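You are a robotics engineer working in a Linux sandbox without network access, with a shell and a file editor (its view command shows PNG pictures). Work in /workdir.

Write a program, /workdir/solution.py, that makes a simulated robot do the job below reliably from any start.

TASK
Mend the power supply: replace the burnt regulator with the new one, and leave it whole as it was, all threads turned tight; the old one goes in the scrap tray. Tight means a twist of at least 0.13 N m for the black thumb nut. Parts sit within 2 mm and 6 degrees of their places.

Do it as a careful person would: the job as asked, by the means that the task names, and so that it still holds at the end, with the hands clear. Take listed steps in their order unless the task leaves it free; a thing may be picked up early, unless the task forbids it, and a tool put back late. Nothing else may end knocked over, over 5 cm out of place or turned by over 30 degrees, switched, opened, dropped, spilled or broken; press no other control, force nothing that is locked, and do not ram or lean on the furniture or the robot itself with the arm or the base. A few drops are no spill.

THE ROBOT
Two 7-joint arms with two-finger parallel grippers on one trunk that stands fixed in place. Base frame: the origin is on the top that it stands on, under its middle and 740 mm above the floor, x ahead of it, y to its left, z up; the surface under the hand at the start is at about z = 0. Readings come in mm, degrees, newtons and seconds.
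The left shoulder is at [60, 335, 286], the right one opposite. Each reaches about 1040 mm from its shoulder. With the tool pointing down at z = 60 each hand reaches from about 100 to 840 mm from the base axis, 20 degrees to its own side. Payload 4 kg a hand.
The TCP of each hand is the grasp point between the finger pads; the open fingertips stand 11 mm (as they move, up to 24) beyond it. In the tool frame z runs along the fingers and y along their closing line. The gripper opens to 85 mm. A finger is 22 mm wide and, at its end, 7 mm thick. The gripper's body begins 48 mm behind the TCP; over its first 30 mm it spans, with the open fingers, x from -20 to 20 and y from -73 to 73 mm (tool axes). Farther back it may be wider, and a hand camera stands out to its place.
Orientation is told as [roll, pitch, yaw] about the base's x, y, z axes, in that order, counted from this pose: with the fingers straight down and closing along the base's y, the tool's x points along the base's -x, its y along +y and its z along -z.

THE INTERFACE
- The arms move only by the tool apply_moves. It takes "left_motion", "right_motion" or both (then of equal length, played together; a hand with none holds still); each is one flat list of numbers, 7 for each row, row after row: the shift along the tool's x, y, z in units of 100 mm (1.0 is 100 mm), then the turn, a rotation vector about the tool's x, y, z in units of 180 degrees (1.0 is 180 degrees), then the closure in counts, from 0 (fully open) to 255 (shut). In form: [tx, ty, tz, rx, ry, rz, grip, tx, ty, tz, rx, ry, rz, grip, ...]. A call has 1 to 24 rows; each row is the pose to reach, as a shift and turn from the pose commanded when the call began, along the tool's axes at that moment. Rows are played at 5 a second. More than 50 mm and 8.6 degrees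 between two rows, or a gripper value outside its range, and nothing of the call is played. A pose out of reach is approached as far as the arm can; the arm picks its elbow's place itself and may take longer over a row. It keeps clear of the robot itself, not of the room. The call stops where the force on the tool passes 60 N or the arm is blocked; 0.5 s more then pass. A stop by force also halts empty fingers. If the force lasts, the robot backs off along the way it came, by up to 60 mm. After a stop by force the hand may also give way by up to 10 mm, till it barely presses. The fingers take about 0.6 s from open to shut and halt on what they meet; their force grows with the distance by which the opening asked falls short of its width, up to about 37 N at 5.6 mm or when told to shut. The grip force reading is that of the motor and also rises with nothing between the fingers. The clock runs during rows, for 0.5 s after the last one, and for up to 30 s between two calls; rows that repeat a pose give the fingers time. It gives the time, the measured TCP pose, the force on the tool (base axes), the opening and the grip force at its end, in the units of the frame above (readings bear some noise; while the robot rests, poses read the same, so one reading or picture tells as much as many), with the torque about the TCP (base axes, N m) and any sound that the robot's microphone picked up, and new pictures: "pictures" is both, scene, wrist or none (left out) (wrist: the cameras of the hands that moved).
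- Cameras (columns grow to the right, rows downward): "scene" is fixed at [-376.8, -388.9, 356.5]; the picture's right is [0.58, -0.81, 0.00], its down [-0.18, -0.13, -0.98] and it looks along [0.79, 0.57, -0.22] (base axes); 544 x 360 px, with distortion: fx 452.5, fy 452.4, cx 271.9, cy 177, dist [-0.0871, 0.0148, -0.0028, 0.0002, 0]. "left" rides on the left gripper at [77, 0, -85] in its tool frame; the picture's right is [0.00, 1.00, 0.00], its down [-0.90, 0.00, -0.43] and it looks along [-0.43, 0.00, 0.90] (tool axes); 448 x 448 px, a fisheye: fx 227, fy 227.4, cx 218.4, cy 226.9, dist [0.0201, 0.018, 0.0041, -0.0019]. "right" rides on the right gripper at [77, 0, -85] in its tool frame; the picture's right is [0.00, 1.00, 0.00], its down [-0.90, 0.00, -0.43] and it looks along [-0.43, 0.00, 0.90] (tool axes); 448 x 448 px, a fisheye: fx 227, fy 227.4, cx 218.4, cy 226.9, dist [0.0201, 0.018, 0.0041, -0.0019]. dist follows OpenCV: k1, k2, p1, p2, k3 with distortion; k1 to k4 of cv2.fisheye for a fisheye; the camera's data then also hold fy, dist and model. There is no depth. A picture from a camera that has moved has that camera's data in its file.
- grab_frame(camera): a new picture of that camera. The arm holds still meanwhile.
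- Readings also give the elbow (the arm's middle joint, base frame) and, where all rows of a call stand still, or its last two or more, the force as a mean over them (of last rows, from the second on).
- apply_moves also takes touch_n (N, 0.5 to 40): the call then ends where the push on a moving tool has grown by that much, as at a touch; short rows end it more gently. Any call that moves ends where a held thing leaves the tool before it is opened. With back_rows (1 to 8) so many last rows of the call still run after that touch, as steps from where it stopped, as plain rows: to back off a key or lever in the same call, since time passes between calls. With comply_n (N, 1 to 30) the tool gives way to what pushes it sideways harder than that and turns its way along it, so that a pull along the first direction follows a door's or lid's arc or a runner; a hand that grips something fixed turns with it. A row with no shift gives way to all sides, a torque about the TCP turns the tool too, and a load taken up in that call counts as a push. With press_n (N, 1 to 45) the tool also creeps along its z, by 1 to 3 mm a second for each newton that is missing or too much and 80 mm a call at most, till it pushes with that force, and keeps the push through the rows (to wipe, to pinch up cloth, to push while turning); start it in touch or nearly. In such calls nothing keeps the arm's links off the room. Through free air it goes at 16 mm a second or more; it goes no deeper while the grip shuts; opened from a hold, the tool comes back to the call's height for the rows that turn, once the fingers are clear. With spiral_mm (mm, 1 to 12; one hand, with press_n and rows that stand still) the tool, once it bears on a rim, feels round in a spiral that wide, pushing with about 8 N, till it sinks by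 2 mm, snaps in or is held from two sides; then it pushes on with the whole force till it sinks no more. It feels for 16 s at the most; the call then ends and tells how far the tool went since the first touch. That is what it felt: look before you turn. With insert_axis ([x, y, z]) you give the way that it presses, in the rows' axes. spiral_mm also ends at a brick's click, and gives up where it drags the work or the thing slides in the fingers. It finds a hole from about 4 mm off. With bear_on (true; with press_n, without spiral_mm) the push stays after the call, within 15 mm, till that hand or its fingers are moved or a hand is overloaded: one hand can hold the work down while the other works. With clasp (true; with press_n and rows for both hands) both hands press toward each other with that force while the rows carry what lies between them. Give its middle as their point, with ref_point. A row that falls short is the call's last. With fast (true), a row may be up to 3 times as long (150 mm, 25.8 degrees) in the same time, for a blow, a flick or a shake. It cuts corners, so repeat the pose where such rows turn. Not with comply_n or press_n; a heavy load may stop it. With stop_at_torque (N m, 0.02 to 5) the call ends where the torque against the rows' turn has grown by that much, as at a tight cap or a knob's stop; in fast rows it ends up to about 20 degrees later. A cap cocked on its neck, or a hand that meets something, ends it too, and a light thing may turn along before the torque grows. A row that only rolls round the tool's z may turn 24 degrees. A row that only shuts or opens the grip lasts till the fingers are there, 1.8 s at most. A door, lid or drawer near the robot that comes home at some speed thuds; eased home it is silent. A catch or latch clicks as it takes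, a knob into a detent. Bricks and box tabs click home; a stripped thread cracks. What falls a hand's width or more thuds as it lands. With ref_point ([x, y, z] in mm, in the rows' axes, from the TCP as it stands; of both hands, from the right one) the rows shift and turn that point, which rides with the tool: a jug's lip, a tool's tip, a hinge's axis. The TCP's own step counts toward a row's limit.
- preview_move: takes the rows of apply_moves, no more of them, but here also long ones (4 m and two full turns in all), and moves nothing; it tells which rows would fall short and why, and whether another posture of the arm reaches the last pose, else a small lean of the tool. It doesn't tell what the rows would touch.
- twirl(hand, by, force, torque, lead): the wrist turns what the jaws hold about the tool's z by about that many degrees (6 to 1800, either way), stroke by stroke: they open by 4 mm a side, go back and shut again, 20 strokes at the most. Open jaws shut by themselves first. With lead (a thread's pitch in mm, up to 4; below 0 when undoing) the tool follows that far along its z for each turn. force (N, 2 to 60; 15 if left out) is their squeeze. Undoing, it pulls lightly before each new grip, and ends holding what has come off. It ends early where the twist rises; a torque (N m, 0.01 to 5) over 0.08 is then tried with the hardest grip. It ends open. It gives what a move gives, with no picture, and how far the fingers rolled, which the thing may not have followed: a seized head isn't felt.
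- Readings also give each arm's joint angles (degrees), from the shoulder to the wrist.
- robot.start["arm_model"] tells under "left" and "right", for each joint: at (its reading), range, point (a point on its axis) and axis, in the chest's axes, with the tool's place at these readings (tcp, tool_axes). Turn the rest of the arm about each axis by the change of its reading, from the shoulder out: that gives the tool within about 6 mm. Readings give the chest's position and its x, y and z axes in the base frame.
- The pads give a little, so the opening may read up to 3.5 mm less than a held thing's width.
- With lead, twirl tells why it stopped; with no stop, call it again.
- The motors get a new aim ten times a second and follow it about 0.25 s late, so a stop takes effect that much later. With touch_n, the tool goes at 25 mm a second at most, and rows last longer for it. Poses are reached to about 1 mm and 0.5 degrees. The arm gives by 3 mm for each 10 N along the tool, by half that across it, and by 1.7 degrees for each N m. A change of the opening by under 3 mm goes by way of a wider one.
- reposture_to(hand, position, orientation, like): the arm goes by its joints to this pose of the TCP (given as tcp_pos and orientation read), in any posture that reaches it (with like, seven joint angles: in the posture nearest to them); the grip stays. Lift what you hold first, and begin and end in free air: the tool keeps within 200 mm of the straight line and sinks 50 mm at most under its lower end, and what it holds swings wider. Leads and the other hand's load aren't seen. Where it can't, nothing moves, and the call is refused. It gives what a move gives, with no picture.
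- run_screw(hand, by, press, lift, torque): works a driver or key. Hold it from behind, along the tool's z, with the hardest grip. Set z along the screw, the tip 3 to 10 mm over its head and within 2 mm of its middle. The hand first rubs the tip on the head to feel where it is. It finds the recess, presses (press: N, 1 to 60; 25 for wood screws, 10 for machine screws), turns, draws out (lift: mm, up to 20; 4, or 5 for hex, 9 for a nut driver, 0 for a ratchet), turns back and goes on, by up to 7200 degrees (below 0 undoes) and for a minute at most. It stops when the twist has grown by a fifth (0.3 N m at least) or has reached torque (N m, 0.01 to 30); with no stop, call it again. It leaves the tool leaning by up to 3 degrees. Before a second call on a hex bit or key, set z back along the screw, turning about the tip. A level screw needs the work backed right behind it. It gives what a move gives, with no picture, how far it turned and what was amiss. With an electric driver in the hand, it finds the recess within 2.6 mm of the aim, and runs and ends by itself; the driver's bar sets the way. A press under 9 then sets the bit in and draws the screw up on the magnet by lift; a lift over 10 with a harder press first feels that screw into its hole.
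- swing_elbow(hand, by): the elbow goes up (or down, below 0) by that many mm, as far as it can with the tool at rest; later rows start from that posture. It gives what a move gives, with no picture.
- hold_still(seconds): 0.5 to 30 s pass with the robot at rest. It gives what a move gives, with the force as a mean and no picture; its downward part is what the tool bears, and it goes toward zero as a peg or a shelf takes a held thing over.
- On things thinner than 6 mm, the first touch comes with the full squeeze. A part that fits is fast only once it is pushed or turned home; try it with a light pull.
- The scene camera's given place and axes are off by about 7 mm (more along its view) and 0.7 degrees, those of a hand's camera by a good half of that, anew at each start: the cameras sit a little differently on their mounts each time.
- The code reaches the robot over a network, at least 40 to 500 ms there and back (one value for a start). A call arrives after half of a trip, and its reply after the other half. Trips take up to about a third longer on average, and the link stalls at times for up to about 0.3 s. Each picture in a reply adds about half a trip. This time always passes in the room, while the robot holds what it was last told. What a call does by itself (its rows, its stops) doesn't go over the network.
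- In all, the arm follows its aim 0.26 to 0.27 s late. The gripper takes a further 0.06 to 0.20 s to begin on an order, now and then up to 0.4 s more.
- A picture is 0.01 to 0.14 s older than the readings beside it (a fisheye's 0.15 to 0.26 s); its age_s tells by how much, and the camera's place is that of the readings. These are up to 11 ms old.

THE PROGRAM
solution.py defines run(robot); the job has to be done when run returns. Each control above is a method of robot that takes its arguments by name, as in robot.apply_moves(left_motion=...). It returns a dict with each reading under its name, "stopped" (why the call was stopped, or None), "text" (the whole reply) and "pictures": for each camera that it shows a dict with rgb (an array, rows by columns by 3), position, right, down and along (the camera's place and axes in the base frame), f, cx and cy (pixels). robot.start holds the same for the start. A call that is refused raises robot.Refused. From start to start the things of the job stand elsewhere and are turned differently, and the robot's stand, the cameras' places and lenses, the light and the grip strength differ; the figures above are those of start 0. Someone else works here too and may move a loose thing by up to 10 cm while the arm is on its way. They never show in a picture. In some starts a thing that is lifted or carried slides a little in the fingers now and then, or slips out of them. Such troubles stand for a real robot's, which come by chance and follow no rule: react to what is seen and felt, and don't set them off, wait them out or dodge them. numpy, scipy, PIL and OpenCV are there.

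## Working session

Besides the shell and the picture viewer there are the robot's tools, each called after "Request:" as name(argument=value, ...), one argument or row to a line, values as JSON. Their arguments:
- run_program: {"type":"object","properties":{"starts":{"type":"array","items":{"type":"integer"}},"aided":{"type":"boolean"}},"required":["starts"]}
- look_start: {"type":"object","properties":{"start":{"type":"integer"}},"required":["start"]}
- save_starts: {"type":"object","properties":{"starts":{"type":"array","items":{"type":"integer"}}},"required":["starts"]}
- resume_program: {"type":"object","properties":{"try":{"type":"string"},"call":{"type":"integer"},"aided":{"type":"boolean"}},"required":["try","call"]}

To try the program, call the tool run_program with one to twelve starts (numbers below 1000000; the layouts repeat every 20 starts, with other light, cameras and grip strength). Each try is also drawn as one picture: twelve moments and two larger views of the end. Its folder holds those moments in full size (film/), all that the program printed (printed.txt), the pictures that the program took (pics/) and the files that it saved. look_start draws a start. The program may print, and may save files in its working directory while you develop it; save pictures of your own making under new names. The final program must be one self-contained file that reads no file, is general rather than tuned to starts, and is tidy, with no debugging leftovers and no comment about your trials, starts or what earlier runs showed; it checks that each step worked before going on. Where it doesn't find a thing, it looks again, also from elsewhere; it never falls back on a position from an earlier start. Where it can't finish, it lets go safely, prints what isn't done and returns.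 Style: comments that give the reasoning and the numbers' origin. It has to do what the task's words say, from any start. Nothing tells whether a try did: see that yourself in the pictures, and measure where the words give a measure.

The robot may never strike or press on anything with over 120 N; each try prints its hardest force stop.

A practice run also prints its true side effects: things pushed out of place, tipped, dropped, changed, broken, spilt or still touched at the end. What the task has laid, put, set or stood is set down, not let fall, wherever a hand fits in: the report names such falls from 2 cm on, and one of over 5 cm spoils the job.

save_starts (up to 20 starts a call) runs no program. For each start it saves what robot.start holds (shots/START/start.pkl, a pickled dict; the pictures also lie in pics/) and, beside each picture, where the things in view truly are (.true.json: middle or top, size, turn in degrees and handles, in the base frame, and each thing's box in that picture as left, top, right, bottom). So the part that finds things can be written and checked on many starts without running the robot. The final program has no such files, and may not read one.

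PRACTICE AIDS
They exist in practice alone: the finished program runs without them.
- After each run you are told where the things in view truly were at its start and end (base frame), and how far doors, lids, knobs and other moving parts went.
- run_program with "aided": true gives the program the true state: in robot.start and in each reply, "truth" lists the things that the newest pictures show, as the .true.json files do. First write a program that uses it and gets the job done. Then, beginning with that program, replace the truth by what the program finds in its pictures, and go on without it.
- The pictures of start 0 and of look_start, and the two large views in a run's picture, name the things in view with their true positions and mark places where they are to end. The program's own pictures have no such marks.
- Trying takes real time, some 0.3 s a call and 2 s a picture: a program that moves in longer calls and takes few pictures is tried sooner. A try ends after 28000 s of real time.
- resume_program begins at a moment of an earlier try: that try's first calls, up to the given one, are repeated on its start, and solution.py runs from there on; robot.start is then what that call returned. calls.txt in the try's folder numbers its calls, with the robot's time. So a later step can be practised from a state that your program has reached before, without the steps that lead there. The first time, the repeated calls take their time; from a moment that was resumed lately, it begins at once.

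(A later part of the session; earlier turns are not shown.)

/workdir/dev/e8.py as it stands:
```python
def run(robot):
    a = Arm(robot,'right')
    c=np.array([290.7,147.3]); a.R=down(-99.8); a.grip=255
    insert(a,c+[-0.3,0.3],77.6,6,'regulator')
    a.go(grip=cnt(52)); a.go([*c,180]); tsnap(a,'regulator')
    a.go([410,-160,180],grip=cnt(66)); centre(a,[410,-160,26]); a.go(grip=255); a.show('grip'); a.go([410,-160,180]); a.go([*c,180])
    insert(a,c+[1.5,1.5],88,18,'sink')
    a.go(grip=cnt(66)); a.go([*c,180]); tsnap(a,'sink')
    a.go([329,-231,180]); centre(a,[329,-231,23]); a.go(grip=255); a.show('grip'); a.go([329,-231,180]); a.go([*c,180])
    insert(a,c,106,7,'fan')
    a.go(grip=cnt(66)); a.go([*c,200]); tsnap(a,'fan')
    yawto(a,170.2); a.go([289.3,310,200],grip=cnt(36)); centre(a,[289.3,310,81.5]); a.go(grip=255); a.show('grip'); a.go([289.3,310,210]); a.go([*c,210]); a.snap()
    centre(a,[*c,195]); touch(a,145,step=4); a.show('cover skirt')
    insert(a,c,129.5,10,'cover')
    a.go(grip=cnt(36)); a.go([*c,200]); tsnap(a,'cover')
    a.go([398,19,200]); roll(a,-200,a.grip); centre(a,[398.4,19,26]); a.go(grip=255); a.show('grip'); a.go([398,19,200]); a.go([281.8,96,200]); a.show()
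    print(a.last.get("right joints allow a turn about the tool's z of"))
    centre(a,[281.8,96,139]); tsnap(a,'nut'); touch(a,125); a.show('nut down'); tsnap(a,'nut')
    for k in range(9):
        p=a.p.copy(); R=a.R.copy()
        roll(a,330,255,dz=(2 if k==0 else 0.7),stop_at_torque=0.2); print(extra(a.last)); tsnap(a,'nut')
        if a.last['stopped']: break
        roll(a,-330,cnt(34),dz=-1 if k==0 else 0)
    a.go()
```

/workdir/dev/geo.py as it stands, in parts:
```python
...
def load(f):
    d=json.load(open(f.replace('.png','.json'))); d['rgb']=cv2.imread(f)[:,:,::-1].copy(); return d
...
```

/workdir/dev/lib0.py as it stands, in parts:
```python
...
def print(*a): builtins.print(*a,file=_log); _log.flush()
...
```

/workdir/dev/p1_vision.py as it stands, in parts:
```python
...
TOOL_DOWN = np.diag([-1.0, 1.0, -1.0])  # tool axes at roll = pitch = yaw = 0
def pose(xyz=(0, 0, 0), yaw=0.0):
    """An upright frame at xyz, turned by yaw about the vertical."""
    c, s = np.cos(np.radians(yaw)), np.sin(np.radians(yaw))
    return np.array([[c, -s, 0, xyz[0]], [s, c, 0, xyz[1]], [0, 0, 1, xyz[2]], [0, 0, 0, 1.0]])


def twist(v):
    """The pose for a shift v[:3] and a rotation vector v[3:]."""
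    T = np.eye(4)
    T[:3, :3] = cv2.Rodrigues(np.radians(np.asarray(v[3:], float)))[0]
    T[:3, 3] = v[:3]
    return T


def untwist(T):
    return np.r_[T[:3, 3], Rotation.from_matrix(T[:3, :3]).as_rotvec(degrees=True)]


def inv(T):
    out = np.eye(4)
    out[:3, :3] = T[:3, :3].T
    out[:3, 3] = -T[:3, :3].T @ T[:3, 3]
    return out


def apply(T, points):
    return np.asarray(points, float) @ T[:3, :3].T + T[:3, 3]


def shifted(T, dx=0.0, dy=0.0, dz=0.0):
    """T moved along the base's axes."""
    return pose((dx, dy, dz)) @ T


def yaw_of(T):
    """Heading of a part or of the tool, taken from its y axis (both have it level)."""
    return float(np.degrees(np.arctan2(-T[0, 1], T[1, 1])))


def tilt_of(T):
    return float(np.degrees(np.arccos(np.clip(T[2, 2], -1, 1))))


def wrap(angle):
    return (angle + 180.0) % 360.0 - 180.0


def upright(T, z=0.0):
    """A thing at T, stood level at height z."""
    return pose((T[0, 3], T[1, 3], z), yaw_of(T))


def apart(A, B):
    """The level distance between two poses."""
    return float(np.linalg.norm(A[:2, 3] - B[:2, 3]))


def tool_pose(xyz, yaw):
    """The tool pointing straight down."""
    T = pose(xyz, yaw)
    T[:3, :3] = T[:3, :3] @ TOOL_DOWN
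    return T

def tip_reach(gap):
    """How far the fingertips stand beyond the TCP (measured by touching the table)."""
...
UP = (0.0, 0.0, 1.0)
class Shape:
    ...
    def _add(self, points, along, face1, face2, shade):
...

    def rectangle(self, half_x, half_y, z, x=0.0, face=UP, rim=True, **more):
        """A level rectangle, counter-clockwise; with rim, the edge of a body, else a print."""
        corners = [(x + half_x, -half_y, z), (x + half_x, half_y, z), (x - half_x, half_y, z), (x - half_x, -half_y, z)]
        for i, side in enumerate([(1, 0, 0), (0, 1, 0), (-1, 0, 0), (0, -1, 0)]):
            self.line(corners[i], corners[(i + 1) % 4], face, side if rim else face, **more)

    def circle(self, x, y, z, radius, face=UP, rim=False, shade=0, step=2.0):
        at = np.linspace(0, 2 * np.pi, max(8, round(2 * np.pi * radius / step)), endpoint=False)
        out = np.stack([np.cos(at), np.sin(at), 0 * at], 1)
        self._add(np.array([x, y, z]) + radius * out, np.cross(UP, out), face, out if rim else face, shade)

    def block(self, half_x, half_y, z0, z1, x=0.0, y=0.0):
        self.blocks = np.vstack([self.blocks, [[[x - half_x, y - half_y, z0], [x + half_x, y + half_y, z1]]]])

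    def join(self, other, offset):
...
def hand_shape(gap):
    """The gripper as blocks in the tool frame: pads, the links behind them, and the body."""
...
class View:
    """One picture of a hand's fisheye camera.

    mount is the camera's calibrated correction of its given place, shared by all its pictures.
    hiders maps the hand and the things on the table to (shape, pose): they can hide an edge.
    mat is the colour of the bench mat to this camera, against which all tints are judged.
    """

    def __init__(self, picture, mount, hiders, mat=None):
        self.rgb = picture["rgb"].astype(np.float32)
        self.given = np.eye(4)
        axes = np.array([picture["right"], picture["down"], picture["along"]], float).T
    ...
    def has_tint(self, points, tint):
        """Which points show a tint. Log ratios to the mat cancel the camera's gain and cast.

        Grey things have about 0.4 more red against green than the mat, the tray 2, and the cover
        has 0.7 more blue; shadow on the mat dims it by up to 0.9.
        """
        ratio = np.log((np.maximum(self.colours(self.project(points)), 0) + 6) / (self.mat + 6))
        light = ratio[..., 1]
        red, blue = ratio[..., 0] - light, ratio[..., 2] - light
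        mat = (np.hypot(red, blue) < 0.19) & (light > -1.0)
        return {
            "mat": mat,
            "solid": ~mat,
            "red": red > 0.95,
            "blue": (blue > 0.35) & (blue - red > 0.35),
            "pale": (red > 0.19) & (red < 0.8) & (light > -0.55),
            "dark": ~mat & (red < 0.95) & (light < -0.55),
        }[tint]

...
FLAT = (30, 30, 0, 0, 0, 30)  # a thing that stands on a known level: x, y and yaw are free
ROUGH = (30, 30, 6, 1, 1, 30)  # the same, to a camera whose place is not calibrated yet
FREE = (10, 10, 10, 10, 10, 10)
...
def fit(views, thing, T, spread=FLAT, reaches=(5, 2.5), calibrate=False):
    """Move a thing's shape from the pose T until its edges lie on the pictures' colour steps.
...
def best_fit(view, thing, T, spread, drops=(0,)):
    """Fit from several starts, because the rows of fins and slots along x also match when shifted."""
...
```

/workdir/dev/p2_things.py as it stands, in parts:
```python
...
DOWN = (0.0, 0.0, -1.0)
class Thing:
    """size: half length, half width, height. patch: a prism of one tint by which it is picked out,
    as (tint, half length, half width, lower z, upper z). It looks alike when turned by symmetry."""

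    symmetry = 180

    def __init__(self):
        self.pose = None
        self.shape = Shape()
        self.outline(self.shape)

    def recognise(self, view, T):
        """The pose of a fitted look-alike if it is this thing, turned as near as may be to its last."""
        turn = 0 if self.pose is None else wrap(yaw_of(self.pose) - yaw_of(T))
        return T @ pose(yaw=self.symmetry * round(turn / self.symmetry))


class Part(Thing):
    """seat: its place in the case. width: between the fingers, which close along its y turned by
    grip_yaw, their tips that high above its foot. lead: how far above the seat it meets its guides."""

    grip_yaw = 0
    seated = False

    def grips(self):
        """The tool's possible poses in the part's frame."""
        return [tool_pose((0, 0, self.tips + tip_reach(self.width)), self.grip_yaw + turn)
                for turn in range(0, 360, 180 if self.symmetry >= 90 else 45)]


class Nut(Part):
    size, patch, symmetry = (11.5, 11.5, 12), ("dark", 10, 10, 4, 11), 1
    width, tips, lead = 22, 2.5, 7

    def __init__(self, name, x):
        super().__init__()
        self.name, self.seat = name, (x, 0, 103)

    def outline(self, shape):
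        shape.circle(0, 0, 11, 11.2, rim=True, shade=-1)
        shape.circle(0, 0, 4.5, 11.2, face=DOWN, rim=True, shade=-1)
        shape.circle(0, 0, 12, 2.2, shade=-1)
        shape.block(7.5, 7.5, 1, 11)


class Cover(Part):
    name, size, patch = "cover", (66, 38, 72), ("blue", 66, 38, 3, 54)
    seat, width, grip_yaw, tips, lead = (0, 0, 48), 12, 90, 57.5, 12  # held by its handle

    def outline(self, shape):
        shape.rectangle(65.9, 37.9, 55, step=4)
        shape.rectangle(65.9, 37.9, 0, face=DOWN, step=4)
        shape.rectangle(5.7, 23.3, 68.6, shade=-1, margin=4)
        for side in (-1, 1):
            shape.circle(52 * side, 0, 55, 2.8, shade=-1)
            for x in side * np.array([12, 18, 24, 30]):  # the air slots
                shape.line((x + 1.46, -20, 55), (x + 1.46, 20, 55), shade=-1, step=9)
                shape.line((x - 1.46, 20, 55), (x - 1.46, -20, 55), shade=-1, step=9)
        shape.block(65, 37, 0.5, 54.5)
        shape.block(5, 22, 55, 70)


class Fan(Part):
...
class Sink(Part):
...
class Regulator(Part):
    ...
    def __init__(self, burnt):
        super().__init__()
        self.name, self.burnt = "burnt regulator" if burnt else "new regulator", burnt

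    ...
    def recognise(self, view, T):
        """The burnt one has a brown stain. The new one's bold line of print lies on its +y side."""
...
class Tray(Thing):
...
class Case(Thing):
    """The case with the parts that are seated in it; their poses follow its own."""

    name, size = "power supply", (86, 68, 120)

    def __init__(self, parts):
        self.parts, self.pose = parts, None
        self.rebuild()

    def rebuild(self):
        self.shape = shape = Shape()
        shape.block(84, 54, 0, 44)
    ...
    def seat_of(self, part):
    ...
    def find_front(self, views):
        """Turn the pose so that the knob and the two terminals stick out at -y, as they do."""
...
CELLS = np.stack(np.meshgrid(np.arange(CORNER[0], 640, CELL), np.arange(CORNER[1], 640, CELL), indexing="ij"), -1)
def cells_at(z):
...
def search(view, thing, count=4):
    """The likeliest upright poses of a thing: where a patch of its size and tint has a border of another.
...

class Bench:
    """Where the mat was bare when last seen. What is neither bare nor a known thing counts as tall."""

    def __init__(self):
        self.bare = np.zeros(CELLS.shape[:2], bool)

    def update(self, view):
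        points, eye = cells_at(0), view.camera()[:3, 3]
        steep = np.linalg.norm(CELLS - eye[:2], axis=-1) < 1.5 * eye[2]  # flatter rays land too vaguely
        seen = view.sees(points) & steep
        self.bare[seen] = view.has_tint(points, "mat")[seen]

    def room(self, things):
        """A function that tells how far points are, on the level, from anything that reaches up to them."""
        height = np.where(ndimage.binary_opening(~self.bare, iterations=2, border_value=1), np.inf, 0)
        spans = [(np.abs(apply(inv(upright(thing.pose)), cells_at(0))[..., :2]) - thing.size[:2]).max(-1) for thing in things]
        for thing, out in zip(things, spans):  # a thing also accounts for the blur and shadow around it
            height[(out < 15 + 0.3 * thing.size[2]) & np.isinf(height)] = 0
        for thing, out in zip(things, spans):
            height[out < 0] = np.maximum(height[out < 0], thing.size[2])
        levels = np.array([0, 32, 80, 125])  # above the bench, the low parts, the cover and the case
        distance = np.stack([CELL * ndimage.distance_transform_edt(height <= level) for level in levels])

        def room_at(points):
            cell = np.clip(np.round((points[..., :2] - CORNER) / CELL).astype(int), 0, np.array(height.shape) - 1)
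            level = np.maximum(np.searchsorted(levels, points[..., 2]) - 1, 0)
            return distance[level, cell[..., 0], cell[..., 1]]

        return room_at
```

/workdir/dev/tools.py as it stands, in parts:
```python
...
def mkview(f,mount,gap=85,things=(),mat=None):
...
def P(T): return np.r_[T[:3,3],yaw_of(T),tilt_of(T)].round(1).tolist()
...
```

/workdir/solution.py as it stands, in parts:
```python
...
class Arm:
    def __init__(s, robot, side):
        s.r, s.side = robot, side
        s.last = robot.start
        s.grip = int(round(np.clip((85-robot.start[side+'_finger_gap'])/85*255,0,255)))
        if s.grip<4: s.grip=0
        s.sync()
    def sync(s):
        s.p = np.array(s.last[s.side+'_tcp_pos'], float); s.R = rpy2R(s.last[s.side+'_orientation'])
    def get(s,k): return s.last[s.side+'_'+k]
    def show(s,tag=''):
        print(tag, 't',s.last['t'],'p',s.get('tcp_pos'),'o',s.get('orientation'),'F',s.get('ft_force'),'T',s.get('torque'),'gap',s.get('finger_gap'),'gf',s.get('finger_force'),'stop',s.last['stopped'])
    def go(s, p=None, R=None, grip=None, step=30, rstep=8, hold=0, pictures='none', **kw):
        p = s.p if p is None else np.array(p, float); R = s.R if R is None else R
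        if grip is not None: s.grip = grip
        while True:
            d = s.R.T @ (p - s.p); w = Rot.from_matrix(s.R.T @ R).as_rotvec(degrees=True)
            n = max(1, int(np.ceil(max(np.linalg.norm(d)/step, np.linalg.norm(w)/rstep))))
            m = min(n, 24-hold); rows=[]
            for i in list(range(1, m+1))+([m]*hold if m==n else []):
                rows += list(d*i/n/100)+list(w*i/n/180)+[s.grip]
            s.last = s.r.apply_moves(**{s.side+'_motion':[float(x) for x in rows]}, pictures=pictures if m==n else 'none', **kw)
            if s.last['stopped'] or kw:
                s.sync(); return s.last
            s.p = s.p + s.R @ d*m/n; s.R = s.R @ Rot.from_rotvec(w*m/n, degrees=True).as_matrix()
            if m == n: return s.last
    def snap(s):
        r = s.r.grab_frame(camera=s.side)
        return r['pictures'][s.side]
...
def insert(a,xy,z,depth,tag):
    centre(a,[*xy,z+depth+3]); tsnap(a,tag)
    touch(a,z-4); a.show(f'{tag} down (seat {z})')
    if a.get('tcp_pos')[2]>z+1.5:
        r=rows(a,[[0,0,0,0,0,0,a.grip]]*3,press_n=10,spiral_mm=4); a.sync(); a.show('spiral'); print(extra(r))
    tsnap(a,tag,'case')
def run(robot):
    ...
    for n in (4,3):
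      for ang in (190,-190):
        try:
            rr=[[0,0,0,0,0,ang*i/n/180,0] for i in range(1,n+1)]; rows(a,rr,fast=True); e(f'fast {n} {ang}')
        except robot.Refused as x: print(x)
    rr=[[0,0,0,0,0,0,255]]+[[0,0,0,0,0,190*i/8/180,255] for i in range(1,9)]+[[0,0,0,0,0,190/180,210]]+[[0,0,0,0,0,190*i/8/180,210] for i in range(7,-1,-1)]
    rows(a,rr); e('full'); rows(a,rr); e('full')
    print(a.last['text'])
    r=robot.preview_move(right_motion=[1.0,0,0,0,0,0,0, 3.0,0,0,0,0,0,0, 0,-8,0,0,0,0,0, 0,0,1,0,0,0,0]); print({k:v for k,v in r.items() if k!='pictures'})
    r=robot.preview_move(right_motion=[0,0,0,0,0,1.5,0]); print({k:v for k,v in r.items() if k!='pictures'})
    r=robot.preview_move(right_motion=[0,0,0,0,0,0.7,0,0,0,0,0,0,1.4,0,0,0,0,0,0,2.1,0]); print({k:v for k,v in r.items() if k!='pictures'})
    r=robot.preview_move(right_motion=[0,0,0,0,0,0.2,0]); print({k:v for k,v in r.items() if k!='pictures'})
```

View /workdir/pics/a.png

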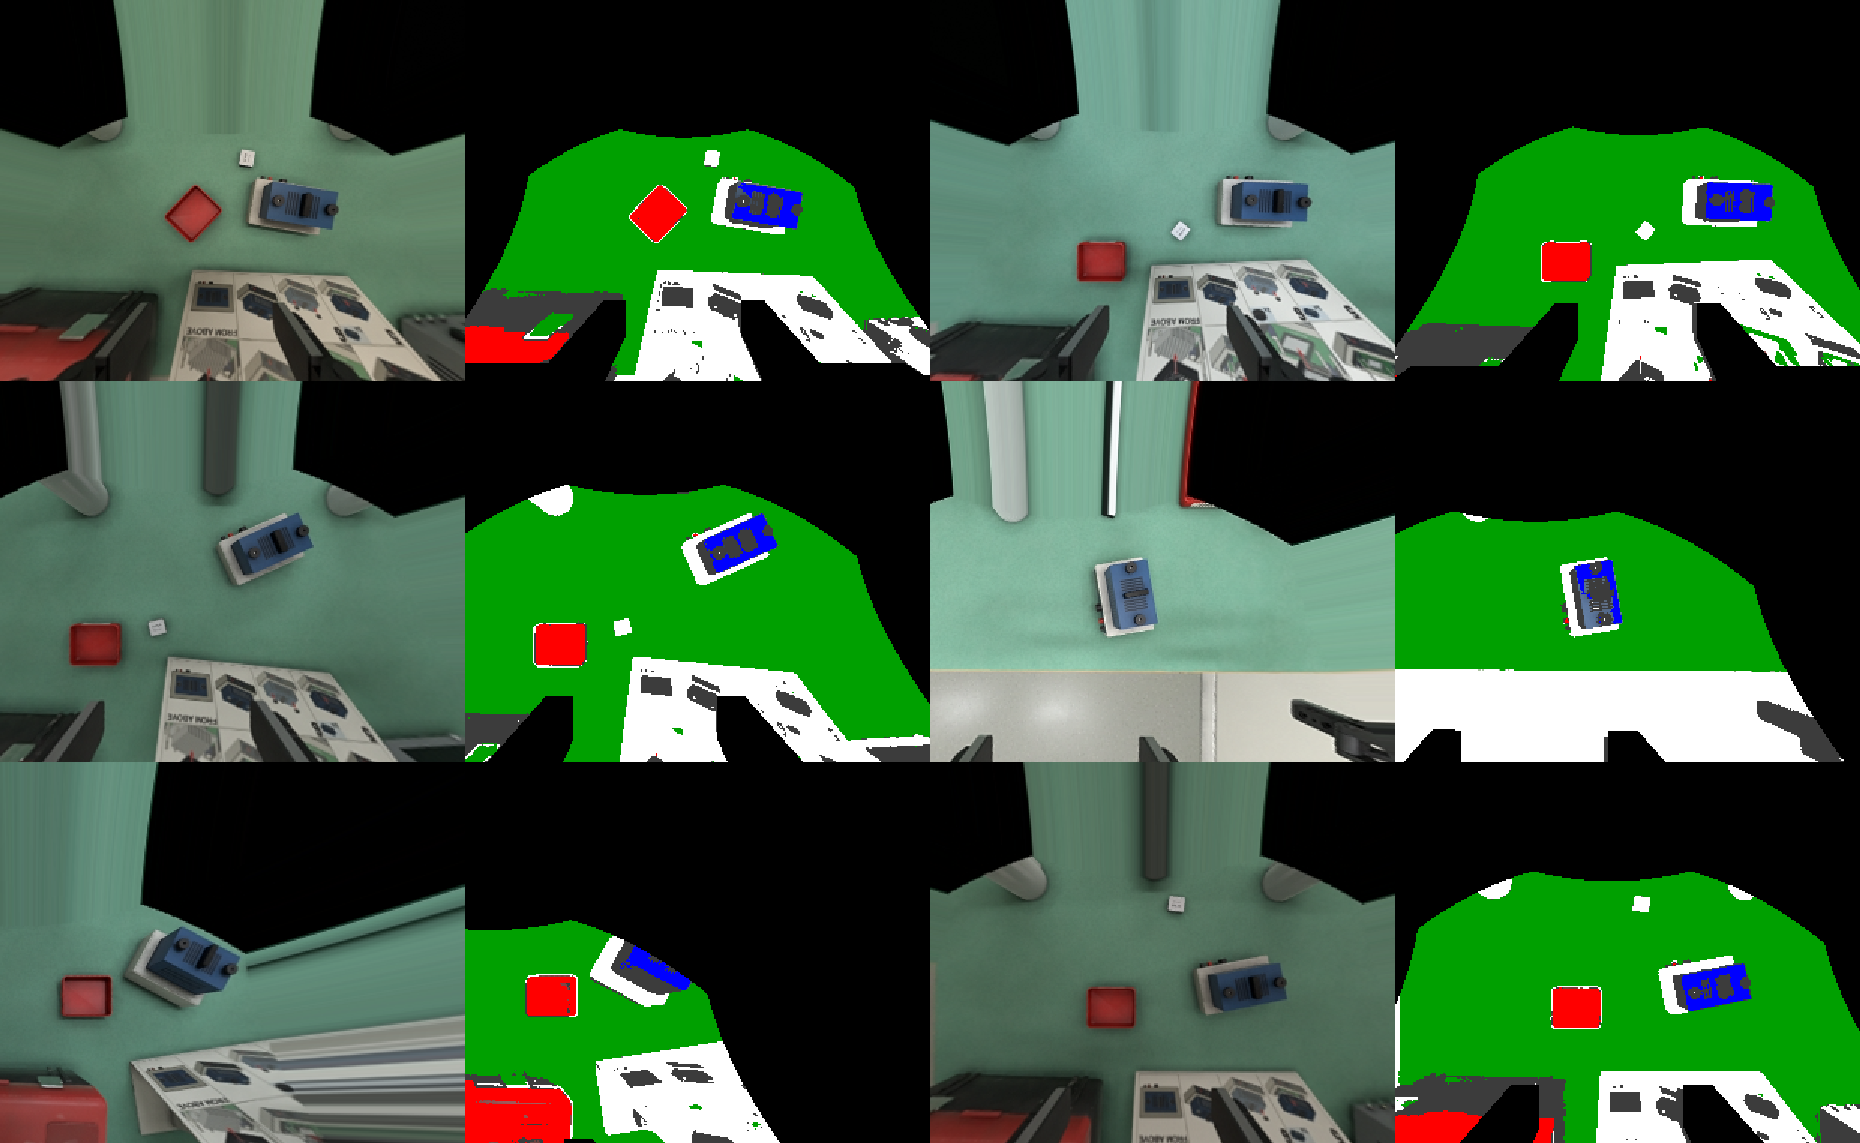

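```bash
cd /workdir/dev; python3 - <<'E'
s=open('p1_vision.py').read()
s=s.replace('''            "blue": (blue > 0.35) & (blue - red > 0.35),
''','').replace('''"dark": ~mat & (red < 0.95) & (light < -0.55),''','''"dark": ~mat & (red < 0.95) & ((light < -0.55) | (blue > red + 0.15)),''')
s=s.replace('''        Grey things have about 0.4 more red against green than the mat, the tray 2, and the cover
        has 0.7 more blue; shadow on the mat dims it by up to 0.9.''','''        Grey things have about 0.4 more red against green than the mat, and the tray has 2 more.
        Shadow dims the mat by up to 0.9. The blue cover counts as dark, like its slots and handle.''')
open('p1_vision.py','w').write(s)
s=open('p2_things.py').read()
s=s.replace('"blue"','"dark"')
open('p2_things.py','w').write(s)
E
cat > t1.py <<'E'
from tools import *
import time
parts=[Nut('a',52),Nut('b',-52),Cover(),Fan(),Sink(),Regulator(True)]
for p in parts: p.seated=True
case=Case(parts)
t0=time.time()
for s in range(20):
    tr={}
    for c in('right','left','scene'):
        for t in json.load(open(f'../shots/{s}/pics/000_{c}.true.json'))['things']:
            if 'centre' in t: tr[t['name']]=t
    out=[]
    for c in('right','left'):
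        v=mkview(f'../shots/{s}/pics/000_{c}.png',np.zeros(6)); out.append(c[0]+':')
        for th,n in((case,'supply cover'),):
            for T in search(v,th):
                f=max((best_fit(v,th,fit([v],th,T@pose(yaw=y),ROUGH,(8,4)).pose,ROUGH) for y in(0,90)),key=lambda f:f.score)
                R=th.recognise(v,f.pose)
                if R is None: continue
                if n in tr and np.hypot(*(R[:2,3]-tr[n]['centre'][:2]))<25:
                    if th is case: case.pose=upright(R); case.find_front([v]); R=case.pose; case.pose=None
                    out.append(f"{n[:3]} {f.score:.2f} d{np.hypot(*(R[:2,3]-tr[n]['centre'][:2])):.0f} y{wrap(yaw_of(R)-tr[n]['yaw']):.0f}")
                elif f.score>0.3: out.append(f"FALSE-{type(th).__name__} {f.score:.2f}@{R[0,3]:.0f},{R[1,3]:.0f}")
    print(s,' '.join(out))
print(time.time()-t0)
m=[4.4,3.1,2.45,0.57,0,0.29]
V=lambda n,gap=85:mkview(f'../runs/{n[:3]}_start0/pics/{n[4:]}_right.png',m,gap)
for p in parts[:3]: p.seated=False
case.rebuild()
for th,names in ((Nut('',0),'011/233 012/339 011/237'),(Fan(),'010/204 010/235'),(Sink(),'011/215 010/235 011/233'),(Cover(),'009/159 010/213'),(case,'009/159 009/164 009/169 009/174'),(Regulator(False),'011/252 010/213')):
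    for n in names.split():
        v=V(n); out=[]
        for T in search(v,th):
            f=max((best_fit(v,th,fit([v],th,T@pose(yaw=y),FLAT,(8,4)).pose,FLAT) for y in(0,90)),key=lambda f:f.score)
            out.append((P(f.pose)[:4],round(f.score,2)))
        print(type(th).__name__,n,out)
E
python3 t1.py
```

```text
0 r: sup 0.84 d6 y0 l:
1 r: sup 0.85 d3 y-0 l: sup 0.80 d8 y-0
2 r: sup 0.87 d3 y0 l:
3 r: sup 0.80 d9 y180 l: sup 0.81 d1 y0
4 r: sup 0.82 d3 y0 l: sup 0.57 d4 y0
5 r: sup 0.86 d6 y-0 l: sup 0.80 d4 y-0
6 r: sup 0.83 d3 y0 l: sup 0.87 d4 y-180
7 r: sup 0.86 d4 y-0 l: sup 0.77 d1 y180
8 r: sup 0.81 d2 y0 l: sup 0.76 d5 y-1
9 r: sup 0.91 d2 y-0 l: sup 0.84 d7 y180
10 r: sup 0.76 d17 y-180 l:
11 r: sup 0.89 d4 y1 l: sup 0.87 d8 y-180
12 r: l: sup 0.85 d4 y-0
13 r: sup 0.88 d9 y1 l: sup 0.78 d3 y-179
14 r: l:
15 r: sup 0.86 d3 y0 l: sup 0.82 d9 y0
16 r: sup 0.82 d8 y0 l: sup 0.73 d2 y-179
17 r: sup 0.87 d3 y-180 l:
18 r: sup 0.80 d5 y180 l:
19 r: sup 0.85 d6 y180 FALSE-Case 0.31@594,-261 l:
41.96980166435242
Nut 011/233 [([398.2, 18.0, 0.0, 90.1], 0.62), ([400.8, 69.2, 0.0, 90.1], 0.79), ([308.1, -91.1, 0.0, 0.0], 0.44), ([377.1, -124.4, 0.0, 0.0], 0.19)]
Nut 012/339 [([398.8, 18.4, 0.0, 0.2], 0.79), ([401.0, 70.0, 0.0, 90.1], 0.72), ([309.6, 261.0, 0.0, -0.0], 0.21), ([271.6, 41.4, 0.0, -0.0], 0.21)]
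Nut 011/237 [([400.8, 69.8, 0.0, 0.1], 0.79), ([252.1, 70.2, 0.0, 0.0], 0.46), ([336.1, 196.2, 0.0, 0.0], 0.44), ([320.5, 137.1, 0.0, 90.0], 0.31)]
Fan 010/204 [([330.6, -227.5, 0.0, -9.9], 0.89), ([549.8, -209.7, 0.0, -2.2], 0.19), ([313.3, -126.1, 0.0, 136.1], 0.26)]
Fan 010/235 [([330.0, -228.2, 0.0, -9.8], 0.85), ([209.8, -212.8, 0.0, 78.5], 0.48), ([264.0, -75.7, 0.0, 136.4], 0.26), ([322.9, -126.3, 0.0, 45.8], 0.24)]
Sink 011/215 [([410.0, -160.0, 0.0, 80.2], 0.93), ([321.9, -223.7, 0.0, 170.9], 0.4), ([486.4, -52.1, 0.0, 87.4], 0.27), ([251.2, -89.8, 0.0, 141.0], 0.18)]
Sink 010/235 [([210.8, -205.0, 0.0, 78.2], 0.92), ([324.2, -223.9, 0.0, 170.1], 0.31), ([322.4, -119.4, 0.0, -133.4], 0.21)]
Sink 011/233 [([297.0, 80.5, 0.0, 170.6], 0.26), ([544.7, -220.9, 0.0, 88.8], 0.25), ([406.7, -150.6, 0.0, -118.6], 0.33), ([235.7, 91.1, 0.0, 170.0], 0.18)]
Cover 009/159 [([290.7, 309.6, 0.0, 80.3], 0.94)]
Cover 010/213 [([289.6, 309.4, 0.0, 80.2], 0.77)]
Case 009/159 [([291.2, 147.3, 0.0, 80.4], 0.94), ([294.6, 288.4, 0.0, 170.2], 0.23)]
Case 009/164 [([291.5, 146.8, 0.0, 80.2], 0.89), ([292.1, 299.6, 0.0, 169.9], 0.15)]
Case 009/169 [([291.2, 147.0, 0.0, 80.2], 0.91)]
Case 009/174 [([291.1, 146.7, 0.0, 80.2], 0.9), ([279.1, 298.1, 0.0, 86.0], 0.15)]
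Regulator 011/252 [([160.5, 57.0, 0.0, 170.9], 0.89), ([241.4, 88.0, 0.0, 171.0], 0.36), ([308.0, 76.8, 0.0, 170.1], 0.39), ([306.9, 174.5, 0.0, 170.3], 0.61)]
Regulator 010/213 [([159.9, 56.9, 0.0, 170.7], 0.93), ([257.7, 233.8, 0.0, 79.9], 0.47), ([232.1, 71.9, 0.0, 172.0], 0.52)]
```

```bash
cd /workdir/dev; python3 - <<'E'
s=open('p1_vision.py').read()
a=s.index('    def circle('); b=s.index('    def block(')
s=s[:a]+'''    def circle(self, x, y, z, radius, lean=0, shade=0, step=2.0):
        """A level circle, counter-clockwise, on a face that leans outward by so many degrees."""
        at = np.linspace(0, 2 * np.pi, max(8, round(2 * np.pi * radius / step)), endpoint=False)
        out = np.stack([np.cos(at), np.sin(at), 0 * at], 1)
        face = np.cos(np.radians(lean)) * np.array(UP) + np.sin(np.radians(lean)) * out
        self._add(np.array([x, y, z]) + radius * out, np.cross(UP, out), face, face, shade)

'''+s[b:]
a=s.index('    def rectangle('); b=s.index('    def circle(')
s=s[:a]+'''    def rectangle(self, half_x, half_y, z, face=UP, **more):
        """The level edges of a box, counter-clockwise."""
        corners = [(half_x, -half_y, z), (half_x, half_y, z), (-half_x, half_y, z), (-half_x, -half_y, z)]
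        for i, side in enumerate([(1, 0, 0), (0, 1, 0), (-1, 0, 0), (0, -1, 0)]):
            self.line(corners[i], corners[(i + 1) % 4], face, side, **more)

'''+s[b:]
open('p1_vision.py','w').write(s)
s=open('p2_things.py').read()
s=s.replace('''        shape.circle(0, 0, 11, 11.2, rim=True, shade=-1)
        shape.circle(0, 0, 4.5, 11.2, face=DOWN, rim=True, shade=-1)
''','''        shape.circle(0, 0, 11, 11.2, lean=-75, shade=-1)  # black all over: only its skyline shows
        shape.circle(0, 0, 4, 11.2, lean=90, shade=-1)
''')
a=s.index('        height = np.where(ndimage.binary_opening'); b=s.index('        levels = np.array([0, 32')
s=s[:a]+'''        unknown, height = ~self.bare, np.zeros(self.bare.shape)
        for thing in things:
            out = (np.abs(apply(inv(upright(thing.pose)), cells_at(0))[..., :2]) - thing.size[:2]).max(-1)
            height[out < 0] = np.maximum(height[out < 0], thing.size[2])
            unknown &= out > 15 + 0.3 * thing.size[2]  # it accounts for the blur and shadow around it too
        height[ndimage.binary_opening(unknown, iterations=2, border_value=1)] = np.inf
'''+s[b:]
open('p2_things.py','w').write(s)
E
cat > p3_arm.py <<'E'


# --------------------------------------------------------------------------
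# An arm
# --------------------------------------------------------------------------

CARRY = 135  # the lowest point of the hand or its load travels at this height: 15 mm over the case's handle
ROW_UNITS = np.array([100, 100, 100, 180, 180, 180])


class Upset(Exception):
    """A step went otherwise than planned; it is worth looking again and repeating it."""


class Failed(Exception):
    """The job cannot be finished."""


class Arm:
    """Moves are given in the base frame. Rows count from the commanded pose, which is not read
    back, so aim keeps an estimate of it. A held part is in part, its pose in the tool frame in held."""

    def __init__(self, robot, side):
        self.robot, self.side = robot, side
        self.sign = 1 if side == "left" else -1
        self.shoulder = np.array([60.0, 335.0 * self.sign])
        self.mount, self.mat, self.calibrated = np.zeros(6), None, False
        self.part = self.held = None
        self._read(robot.start)
        self.aim, self.opening = self.tool, 85

    def _read(self, reply):
        self.reply = reply
        self.tool = tool_pose(self.reading("tcp_pos"), 0)
        self.tool[:3, :3] = Rotation.from_euler("xyz", self.reading("orientation"), degrees=True).as_matrix() @ TOOL_DOWN
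        self.gap = self.reading("finger_gap")

    def reading(self, name):
        return self.reply[f"{self.side}_{name}"]

    # ---- where the arm can go ----

    def bearing(self, xy):
        out = np.asarray(xy)[..., :2] - self.shoulder
        return np.degrees(np.arctan2(out[..., 1], out[..., 0]))

    def strain(self, xy):
        """How far a place lies outside the ring round the shoulder in which the hand works with ease.
        Pointing down at the bench, it reaches from about 240 to 720 mm."""
        return np.maximum(np.abs(np.linalg.norm(np.asarray(xy)[..., :2] - self.shoulder, axis=-1) - 470) - 170, 0)

    def facing(self, xyz, turn):
        """The tool pointing down with the wrist at a turn: 0 has the camera away from the shoulder."""
        return tool_pose(xyz, self.bearing(xyz) + 180 + turn)

    def turn_at(self, T, near=0.0):
        return near + wrap(yaw_of(T) - self.bearing(T[:2, 3]) - 180 - near)

    def _way(self, stops, step, turn_step):
        """Poses from the aim through the stops. The wrist never turns through the end of its range,
        and straight lines are bent away from the shoulder where they would come too near it."""
        poses, start = [], self.aim
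        turn = self.turn_at(start, near=-self.sign * self.reading("joint angles")[6])
        for goal in stops:
            a, b = start[:3, 3], goal[:3, 3]
            nearest = min(np.linalg.norm(p[:2] - self.shoulder) for p in (a, b))

            def points(count):
                line = np.linspace(a, b, count + 1)
                out = line[:, :2] - self.shoulder
                line[:, :2] = self.shoulder + out * np.maximum(nearest / np.linalg.norm(out, axis=1, keepdims=True), 1)
                return line

            end_turn = self.turn_at(goal, near=0.1 * turn)  # a little slack, so that noise cannot cost a full turn
            sweep = end_turn - turn + self.bearing(b) - self.bearing(a)
            lean_a, lean_b = (untwist(inv(tool_pose(T[:3, 3], yaw_of(T))) @ T) for T in (start, goal))
            length = 20 * np.linalg.norm(np.diff(points(20), axis=0), axis=1).max()
            count = int(max(length / step, (abs(sweep) + np.linalg.norm(lean_b - lean_a)) / turn_step)) + 1
            for share, point in zip(np.linspace(0, 1, count + 1)[1:], points(count)[1:]):
                poses.append(tool_pose(point, yaw_of(start) + share * sweep) @ twist(lean_a + share * (lean_b - lean_a)))
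            start, turn = goal, end_turn
        return poses

    def above(self, T, z=0.0):
        """T raised to the travelling height, and to z at least."""
        hang = self.held[2, 3] if self.part else 24
        return shifted(T, dz=max(0, max(z, CARRY + hang) - T[2, 3]))

    def reaches(self, *goals):
        """Whether the hand can travel to these poses in turn. A move would just fall short, unannounced."""
        stops = [self.aim]
        for goal in goals:
            stops += [self.above(stops[-1], goal[2, 3]), self.above(goal, stops[-1][2, 3]), goal]
        reply = self.robot.preview_move(**self._rows(self._way(stops[1:], 250, 100)))
        return "every row is in reach" in reply["text"]

    # ---- moves ----

    def _rows(self, poses):
        closure = round((85 - self.opening) * 3)
        rows = [(*untwist(inv(self.aim) @ T) / ROW_UNITS, closure) for T in poses]
        return {f"{self.side}_motion": [float(number) for row in rows for number in row]}

    def _play(self, poses, **options):
        """Play the rows, and tell whether they all ran. A load that is lost on the way is an upset."""
        for first in range(0, len(poses), 24):
            self._read(self.robot.apply_moves(**self._rows(poses[first:first + 24]), **options))
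            stopped = self.reply["stopped"]
            self.aim = self.tool if stopped else poses[first:first + 24][-1]
            if self.part and (self.gap < self.part.width - 5 or "left the tool" in (stopped or "")):
                part, self.part = self.part, None
                part.pose, part.lost = self.tool @ self.held, True
                raise Upset(f"the {part.name} slipped out")
            if stopped:
                return False
        return True

    def _arrive(self, goal):
        """The joints stick and slip, which scatters each arrival by 0.8 mm. So the reading corrects
        the estimate of the commanded pose by half only."""
        for _ in range(3):
            miss = untwist(inv(goal) @ self.tool)
            if np.linalg.norm(miss[:3]) < 8 and np.linalg.norm(miss[3:]) < 3:
                self.aim = goal @ twist(miss / 2)
                return
            self._play([self.aim])
        self.aim = self.tool
        raise Upset("the hand fell short of its goal")

    def go(self, goal, step=40):
        if not self._play(self._way([goal], step, 8) + [goal]):
            raise Upset("the hand was stopped")
        self._arrive(goal)

    def align(self, goal, tolerance=0.6):
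        """Nudge the hand until it stands on the goal, or as near as four arrivals bring it."""
        for _ in range(4):
            miss = untwist(inv(goal) @ self.tool)
            if np.hypot(*miss[:2]) < tolerance and abs(miss[2]) < 1.2 and np.abs(miss[3:]).max() < 0.7:
                return
            self.go(goal, step=5)

    def rise(self, z=0.0):
        goal = self.above(self.aim, z)
        if goal[2, 3] > self.aim[2, 3] + 3:
            self.go(goal, step=12 if self.part else 25)

    def travel(self, goal):
        """Up, across, and down to the goal's place, but not below the travelling height."""
        self.rise(goal[2, 3])
        self.go(self.above(goal, self.aim[2, 3]), step=30 if self.part else 40)
        if self.aim[2, 3] > self.above(goal)[2, 3] + 3:
            self.go(self.above(goal))

    def feel(self, goal, step=2, force=4):
        """Move until something is touched, and tell whether it was. The stop comes 0.25 s late, so
        rows of 2 mm keep the push under 12 N; longer rows (25 mm/s) are for ways that should be free."""
        touched = not self._play(self._way([goal], step, 4), touch_n=force)
        if not touched:
            self._arrive(goal)
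        return touched

    def descend(self, goal):
        if self.feel(goal, step=15, force=6):
            raise Upset("something is in the way")

    def spiral(self):
        """Press on and feel round for the hole; 4 mm is well over the error of the aim."""
        self._play([self.aim] * 3, press_n=10, spiral_mm=4)
        self.aim = self.tool

    def roll(self, angle, rise=0.0, step=23.5, **options):
        """Turn about the tool's own axis, counter-clockwise from above; tell whether it ran to its end."""
        shares = np.linspace(0, 1, int(abs(angle) / step) + 2)[1:]
        return self._play([self.aim @ pose((0, 0, -rise * share), -angle * share) for share in shares], **options)

    def pull(self, rise):
        """Rise by so much, and tell how hard the hand is then held back."""
        self._play([shifted(self.aim, dz=rise)] * 3)
        return -self.reply.get(f"{self.side}_mean force", self.reading("ft_force"))[2]

    def open(self, opening):
        self.opening = opening
        self._play([self.aim])

    def close_on(self, part):
        self.open(0)
        if abs(self.gap - part.width) > 3.5:  # the pads give by up to that much
            self.open(part.width + 14)
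            raise Upset(f"the fingers missed the {part.name}")

    def picture(self):
        """A picture is up to 0.26 s older than the place given with it, so the arm must be at rest."""
        for _ in range(4):
            before = self.tool
            self._play([self.aim])
            if np.abs(untwist(inv(before) @ self.tool) * [1, 1, 1, 3, 3, 3]).max() < 0.8:
                break
        return self.robot.grab_frame(camera=self.side)["pictures"][self.side]

    def park(self):
        """Beside the robot, clear of the other arm's work and above all that stands on the bench."""
        self.travel(self.facing((300, 560 * self.sign, 340), 0))
E
cat > p4_job.py <<'E'


# --------------------------------------------------------------------------
# The job
# --------------------------------------------------------------------------

SURE = 0.62  # true fits score 0.75 and more, chance ones seldom over 0.55
PLAY = 14  # the fingers open this much wider than a part
PITCH = 0.8  # of the studs' thread: a nut rises 5 mm in its six and a bit turns
THREAD = 5.0
TIGHT = 0.22  # N m, with a good margin over the 0.13 that is asked and the sensor's noise of 0.02


def hand_points(opening):
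    """The outline of the open fingertips, their links, the gripper's body and the camera (tool frame)."""
    rims = [(11, opening / 2 + 8, tip_reach(opening)), (14, opening / 2 + 30, -15), (20, 73, -48)]
    points = [(sx * x, sy * y, z) for x, y, z in rims for sx in (-1, 1) for sy in (-1, 1)]
    return np.array(points + [(100, -25, -70), (100, 25, -70)])


class Job:
    def __init__(self, robot):
        self.robot = robot
        self.arms = [Arm(robot, "right"), Arm(robot, "left")]
        self.arm = None
        self.nuts = [Nut("first nut", 52), Nut("second nut", -52)]
        self.stack = [Sink(), Fan(), Cover()]
        self.burnt, self.new, self.tray = Regulator(burnt=True), Regulator(burnt=False), Tray()
        self.parts = [self.burnt, self.new, *self.stack, *self.nuts]
        for part in self.parts:
            part.seated = part is not self.new
        self.case = Case(self.parts)
        self.bench = Bench()

    def steps(self):
        yield "look over the bench", self.survey, ()
        for part in self.nuts + self.stack[::-1]:
            yield f"take off the {part.name}", self.take_off, (part,)
        yield "put the burnt regulator in the scrap tray", self.scrap, ()
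        for part in [self.new] + self.stack:
            yield f"fit the {part.name}", self.install, (part,)
        for nut in self.nuts:
            yield f"screw the {nut.name} tight", self.fasten, (nut,)

    def attempt(self, step, arguments):
        """Every step starts from what is known at the time, so after an upset it is simply called again."""
        for _ in range(10):
            try:
                return step(*arguments)
            except Upset as upset:
                print(f"Trying again: {upset}.")
        raise Failed("the step went wrong ten times")

    # ---- seeing ----

    def things(self):
        """What stands on the bench, as far as is known. Seated and held parts have no pose of their own."""
        return [thing for thing in (self.case, self.tray, *self.parts) if thing.pose is not None]

    def view(self, arm, picture):
        hiders = {thing: (thing.shape, thing.pose) for thing in self.things()}
        hiders[arm] = (hand_shape(arm.gap), arm.tool)
        if arm.part:
            hiders[arm.part] = (arm.part.shape, arm.tool @ arm.held)
        view = View(picture, arm.mount, hiders, arm.mat)
        arm.mat = view.mat
        if arm.tool[2, 3] > CARRY:  # lower down, the hand's own shadow darkens the mat too much
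            self.bench.update(view)
        return view

    def look(self):
        return self.view(self.arm, self.arm.picture())

    def track(self, view, thing):
        """Refit a thing near its last pose, and tell whether it is there."""
        if thing.pose is None or thing.lost:
            return False
        flat = tilt_of(thing.pose) < 0.01
        found = best_fit(view, thing, thing.pose, (FLAT if view.mount.any() else ROUGH) if flat else FREE)
        T = thing.recognise(view, found.pose) if found.score > SURE else None
        if T is not None:
            thing.pose = upright(T, thing.pose[2, 3]) if flat else T
        return T is not None

    def spot(self, view, thing):
        """Find a thing in the picture, where it was or else anywhere; tell whether it was found."""
        if self.track(view, thing):
            return True
        spread = FLAT if view.mount.any() else ROUGH
        twins = [other for other in self.things() if type(other) is type(thing) and other is not thing]
        for guess in search(view, thing):
            starts = [fit([view], thing, guess @ pose(yaw=yaw), spread, reaches=(8, 4)).pose for yaw in (0, 90)]
            found = max((best_fit(view, thing, start, spread) for start in starts), key=lambda found: found.score)
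            T = thing.recognise(view, found.pose) if found.score > SURE else None
            if T is not None and on_mat(view, thing, T) and all(apart(T, twin.pose) > 15 for twin in twins):
                thing.pose, thing.lost = upright(T), False
                return True
        return False

    def find(self, thing):
        """Look for a thing from above its last place, then over the whole bench, with either arm."""
        for arm in self.free_arms():
            self.use(arm)
            stands = [tool_pose((x, y * arm.sign, 330), 90 * arm.sign) for x, y in ((290, 80), (240, -150), (400, 300))]
            if thing.pose is not None:
                stands = [arm.facing((*thing.pose[:2, 3], z), turn) for z, turn in ((200, -70), (270, 70))] + stands
            for stand in stands:
                if arm.reaches(stand):
                    arm.travel(stand)
                    if self.spot(self.look(), thing):
                        return
        raise Failed(f"the {thing.name} is nowhere to be seen")

    def sight(self, thing):
        """Check from here that a thing is where the step was planned for, and return the picture."""
        planned, view = thing.pose, self.look()
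        if not self.spot(view, thing):
            self.find(thing)
        elif apart(planned, thing.pose) < 20 and abs(wrap(yaw_of(planned) - yaw_of(thing.pose))) < 15:
            return view
        raise Upset(f"the {thing.name} was not where it was last seen")

    def measure(self, view):
        """Refit the held part. It can slide down and sideways and tip between the pads, but no more."""
        arm, part = self.arm, self.arm.part
        found = best_fit(view, part, arm.tool @ arm.held, part.play_in_hand, drops=(0, 3, 6))
        if found.score > 0.5:
            arm.held = inv(arm.tool) @ found.pose

    def calibrate(self, thing):
        """Find the camera's true place on the hand: only then do views from all round agree on a thing."""
        arm, views, poses = self.arm, [], []
        for turn, z in ((-120, 270), (-40, 185), (40, 270), (120, 185)):
            stand = arm.facing((*thing.pose[:2, 3], z), turn)
            if arm.reaches(stand):
                arm.travel(stand)
                views.append(self.sight(thing))
                poses.append((thing.pose, arm.tool))
        if len(views) < 3:
            raise Upset(f"the hand cannot look all round the {thing.name}")
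        # A first guess: the camera's sideways error shifts each view's result along the hand's axes.
        system = np.vstack([np.hstack([np.eye(2), -tool[:2, :2]]) for _, tool in poses])
        x, y, *error = np.linalg.lstsq(system, np.concatenate([T[:2, 3] for T, _ in poses]), rcond=None)[0]
        arm.mount[:3] += views[-1].given[:3, :3].T @ arm.tool[:3, :3] @ np.r_[error, 0]
        found = fit(views, thing, pose((x, y, 0), yaw_of(thing.pose)), reaches=(6, 4, 2.5, 2), calibrate=True)
        if min(fit([view], thing, found.pose, (0.3, 0.3, 0, 0, 0, 0.2), (2,)).score for view in views) < SURE:
            arm.mount[:] = 0
            raise Upset("the views do not agree")
        thing.pose, arm.calibrated = found.pose, True
        return views

    # ---- choosing arms, grips and spots ----

    def free_arms(self):
        """The arms that may work next, the working one first."""
        return [self.arm] + [arm for arm in self.arms if arm is not self.arm and not self.arm.part]

    def use(self, arm):
        if arm is not self.arm:
            next(other for other in self.arms if other is not arm).park()
            self.arm = arm

    def handiest(self, routes, opening):
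        """Of several sequences of tool poses, the one in reach with the easiest wrist and the most room."""
        room, points = self.bench.room(self.things()), hand_points(opening)

        def cost(route):
            turns = np.abs([self.arm.turn_at(T) for T in route])
            cramped = sum(np.maximum(15 - room(apply(T, points)), 0).sum() for T in route)
            return (0.1 * turns + np.maximum(turns - 100, 0)).sum() + 3 * cramped

        return next((route for route in sorted(routes, key=cost)[:6] if self.arm.reaches(*route)), None)

    def free_spot(self, goal):
        """A pose on the bench for the held part: near the case, with room for it and the hand. If it
        is to go on to a goal out of this arm's reach, where the other arm reaches, and turned its way."""
        arm, part = self.arm, self.arm.part
        held = inv(upright(arm.tool @ arm.held)) @ tool_pose(arm.tool[:3, 3], yaw_of(arm.tool))
        held[:3, 3] = part.grips()[0][:3, 3]
        foot = [(x * part.size[0], y * part.size[1], 0) for x in np.linspace(-1, 1, 9) for y in np.linspace(-1, 1, 5)]
        points = np.vstack([foot, apply(held, hand_points(part.width + PLAY))])
        room = self.bench.room(self.things())
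        places = CELLS[::4, ::4].reshape(-1, 2)
        places = places[sum(each.strain(places) for each in (self.arms if goal is not None else [arm])) == 0]
        spots = []
        for turn in (-120, -60, 0, 60, 120):
            for place in places:
                T = upright(arm.facing((*place, 0), turn) @ inv(held))
                clear = room(apply(T, points)).min()
                if clear >= 12:
                    cost = apart(T, self.case.pose) + 5 * max(45 - clear, 0) + 0.3 * abs(turn)
                    spots.append((cost + (0 if goal is None else abs(wrap(yaw_of(goal) - yaw_of(T)))), T))
        for _, T in sorted(spots, key=lambda spot: spot[0])[:200:10]:
            if arm.reaches(T @ held):
                return T
        raise Failed(f"there is no room on the bench for the {part.name}")

    # ---- picking up and setting down ----

    def pose_of(self, part):
        return self.case.seat_of(part) if part.seated else part.pose

    def choose_grip(self, part, goals):
        """Take the arm and the grip that reach both the part and a goal, or failing that the part."""
        for wanted in ([[goal] for goal in goals], [[]]):
            for arm in self.free_arms():
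                routes = [[T @ grip for T in (self.pose_of(part), *goal)] for grip in part.grips() for goal in wanted]
                if routes and max(arm.strain(T[:2, 3]) for T in routes[0]) < 90:
                    self.use(arm)
                    route = self.handiest(routes, part.width + PLAY)
                    if route:
                        return inv(self.pose_of(part)) @ route[0]
        raise Failed(f"the {part.name} is out of reach")

    def reach_round(self, part, grip):
        """Bring the open fingers round a part, checking on the way down that it is still there."""
        arm, thing = self.arm, self.case if part.seated else part
        arm.opening = part.width + PLAY
        arm.travel(self.pose_of(part) @ grip)
        self.sight(thing)
        arm.descend(shifted(self.pose_of(part) @ grip, dz=part.size[2] - part.tips + 12))
        before = self.pose_of(part)
        if not self.track(self.look(), thing) or np.abs(untwist(inv(before) @ self.pose_of(part))).max() > 6:
            raise Upset(f"the {thing.name} has moved")
        arm.align(shifted(self.pose_of(part) @ grip, dz=part.size[2] - part.tips + 12), tolerance=1.5)
        arm.descend(self.pose_of(part) @ grip)

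    def take_hold(self, part, grip):
        """Note that the fingers hold the part. They have centred and squared it between them."""
        arm = self.arm
        miss = untwist(inv(self.pose_of(part) @ grip) @ arm.tool)
        arm.part, arm.held = part, inv(grip @ twist(miss * [1, 0, 1, 0, 1, 0]))
        part.pose, part.seated = None, False
        self.case.rebuild()

    def pick(self, part, goals=()):
        if part.lost:
            self.find(part)
        grip = self.choose_grip(part, goals)
        if not self.arm.calibrated:
            self.calibrate(self.case if part.seated else part)
        self.reach_round(part, grip)
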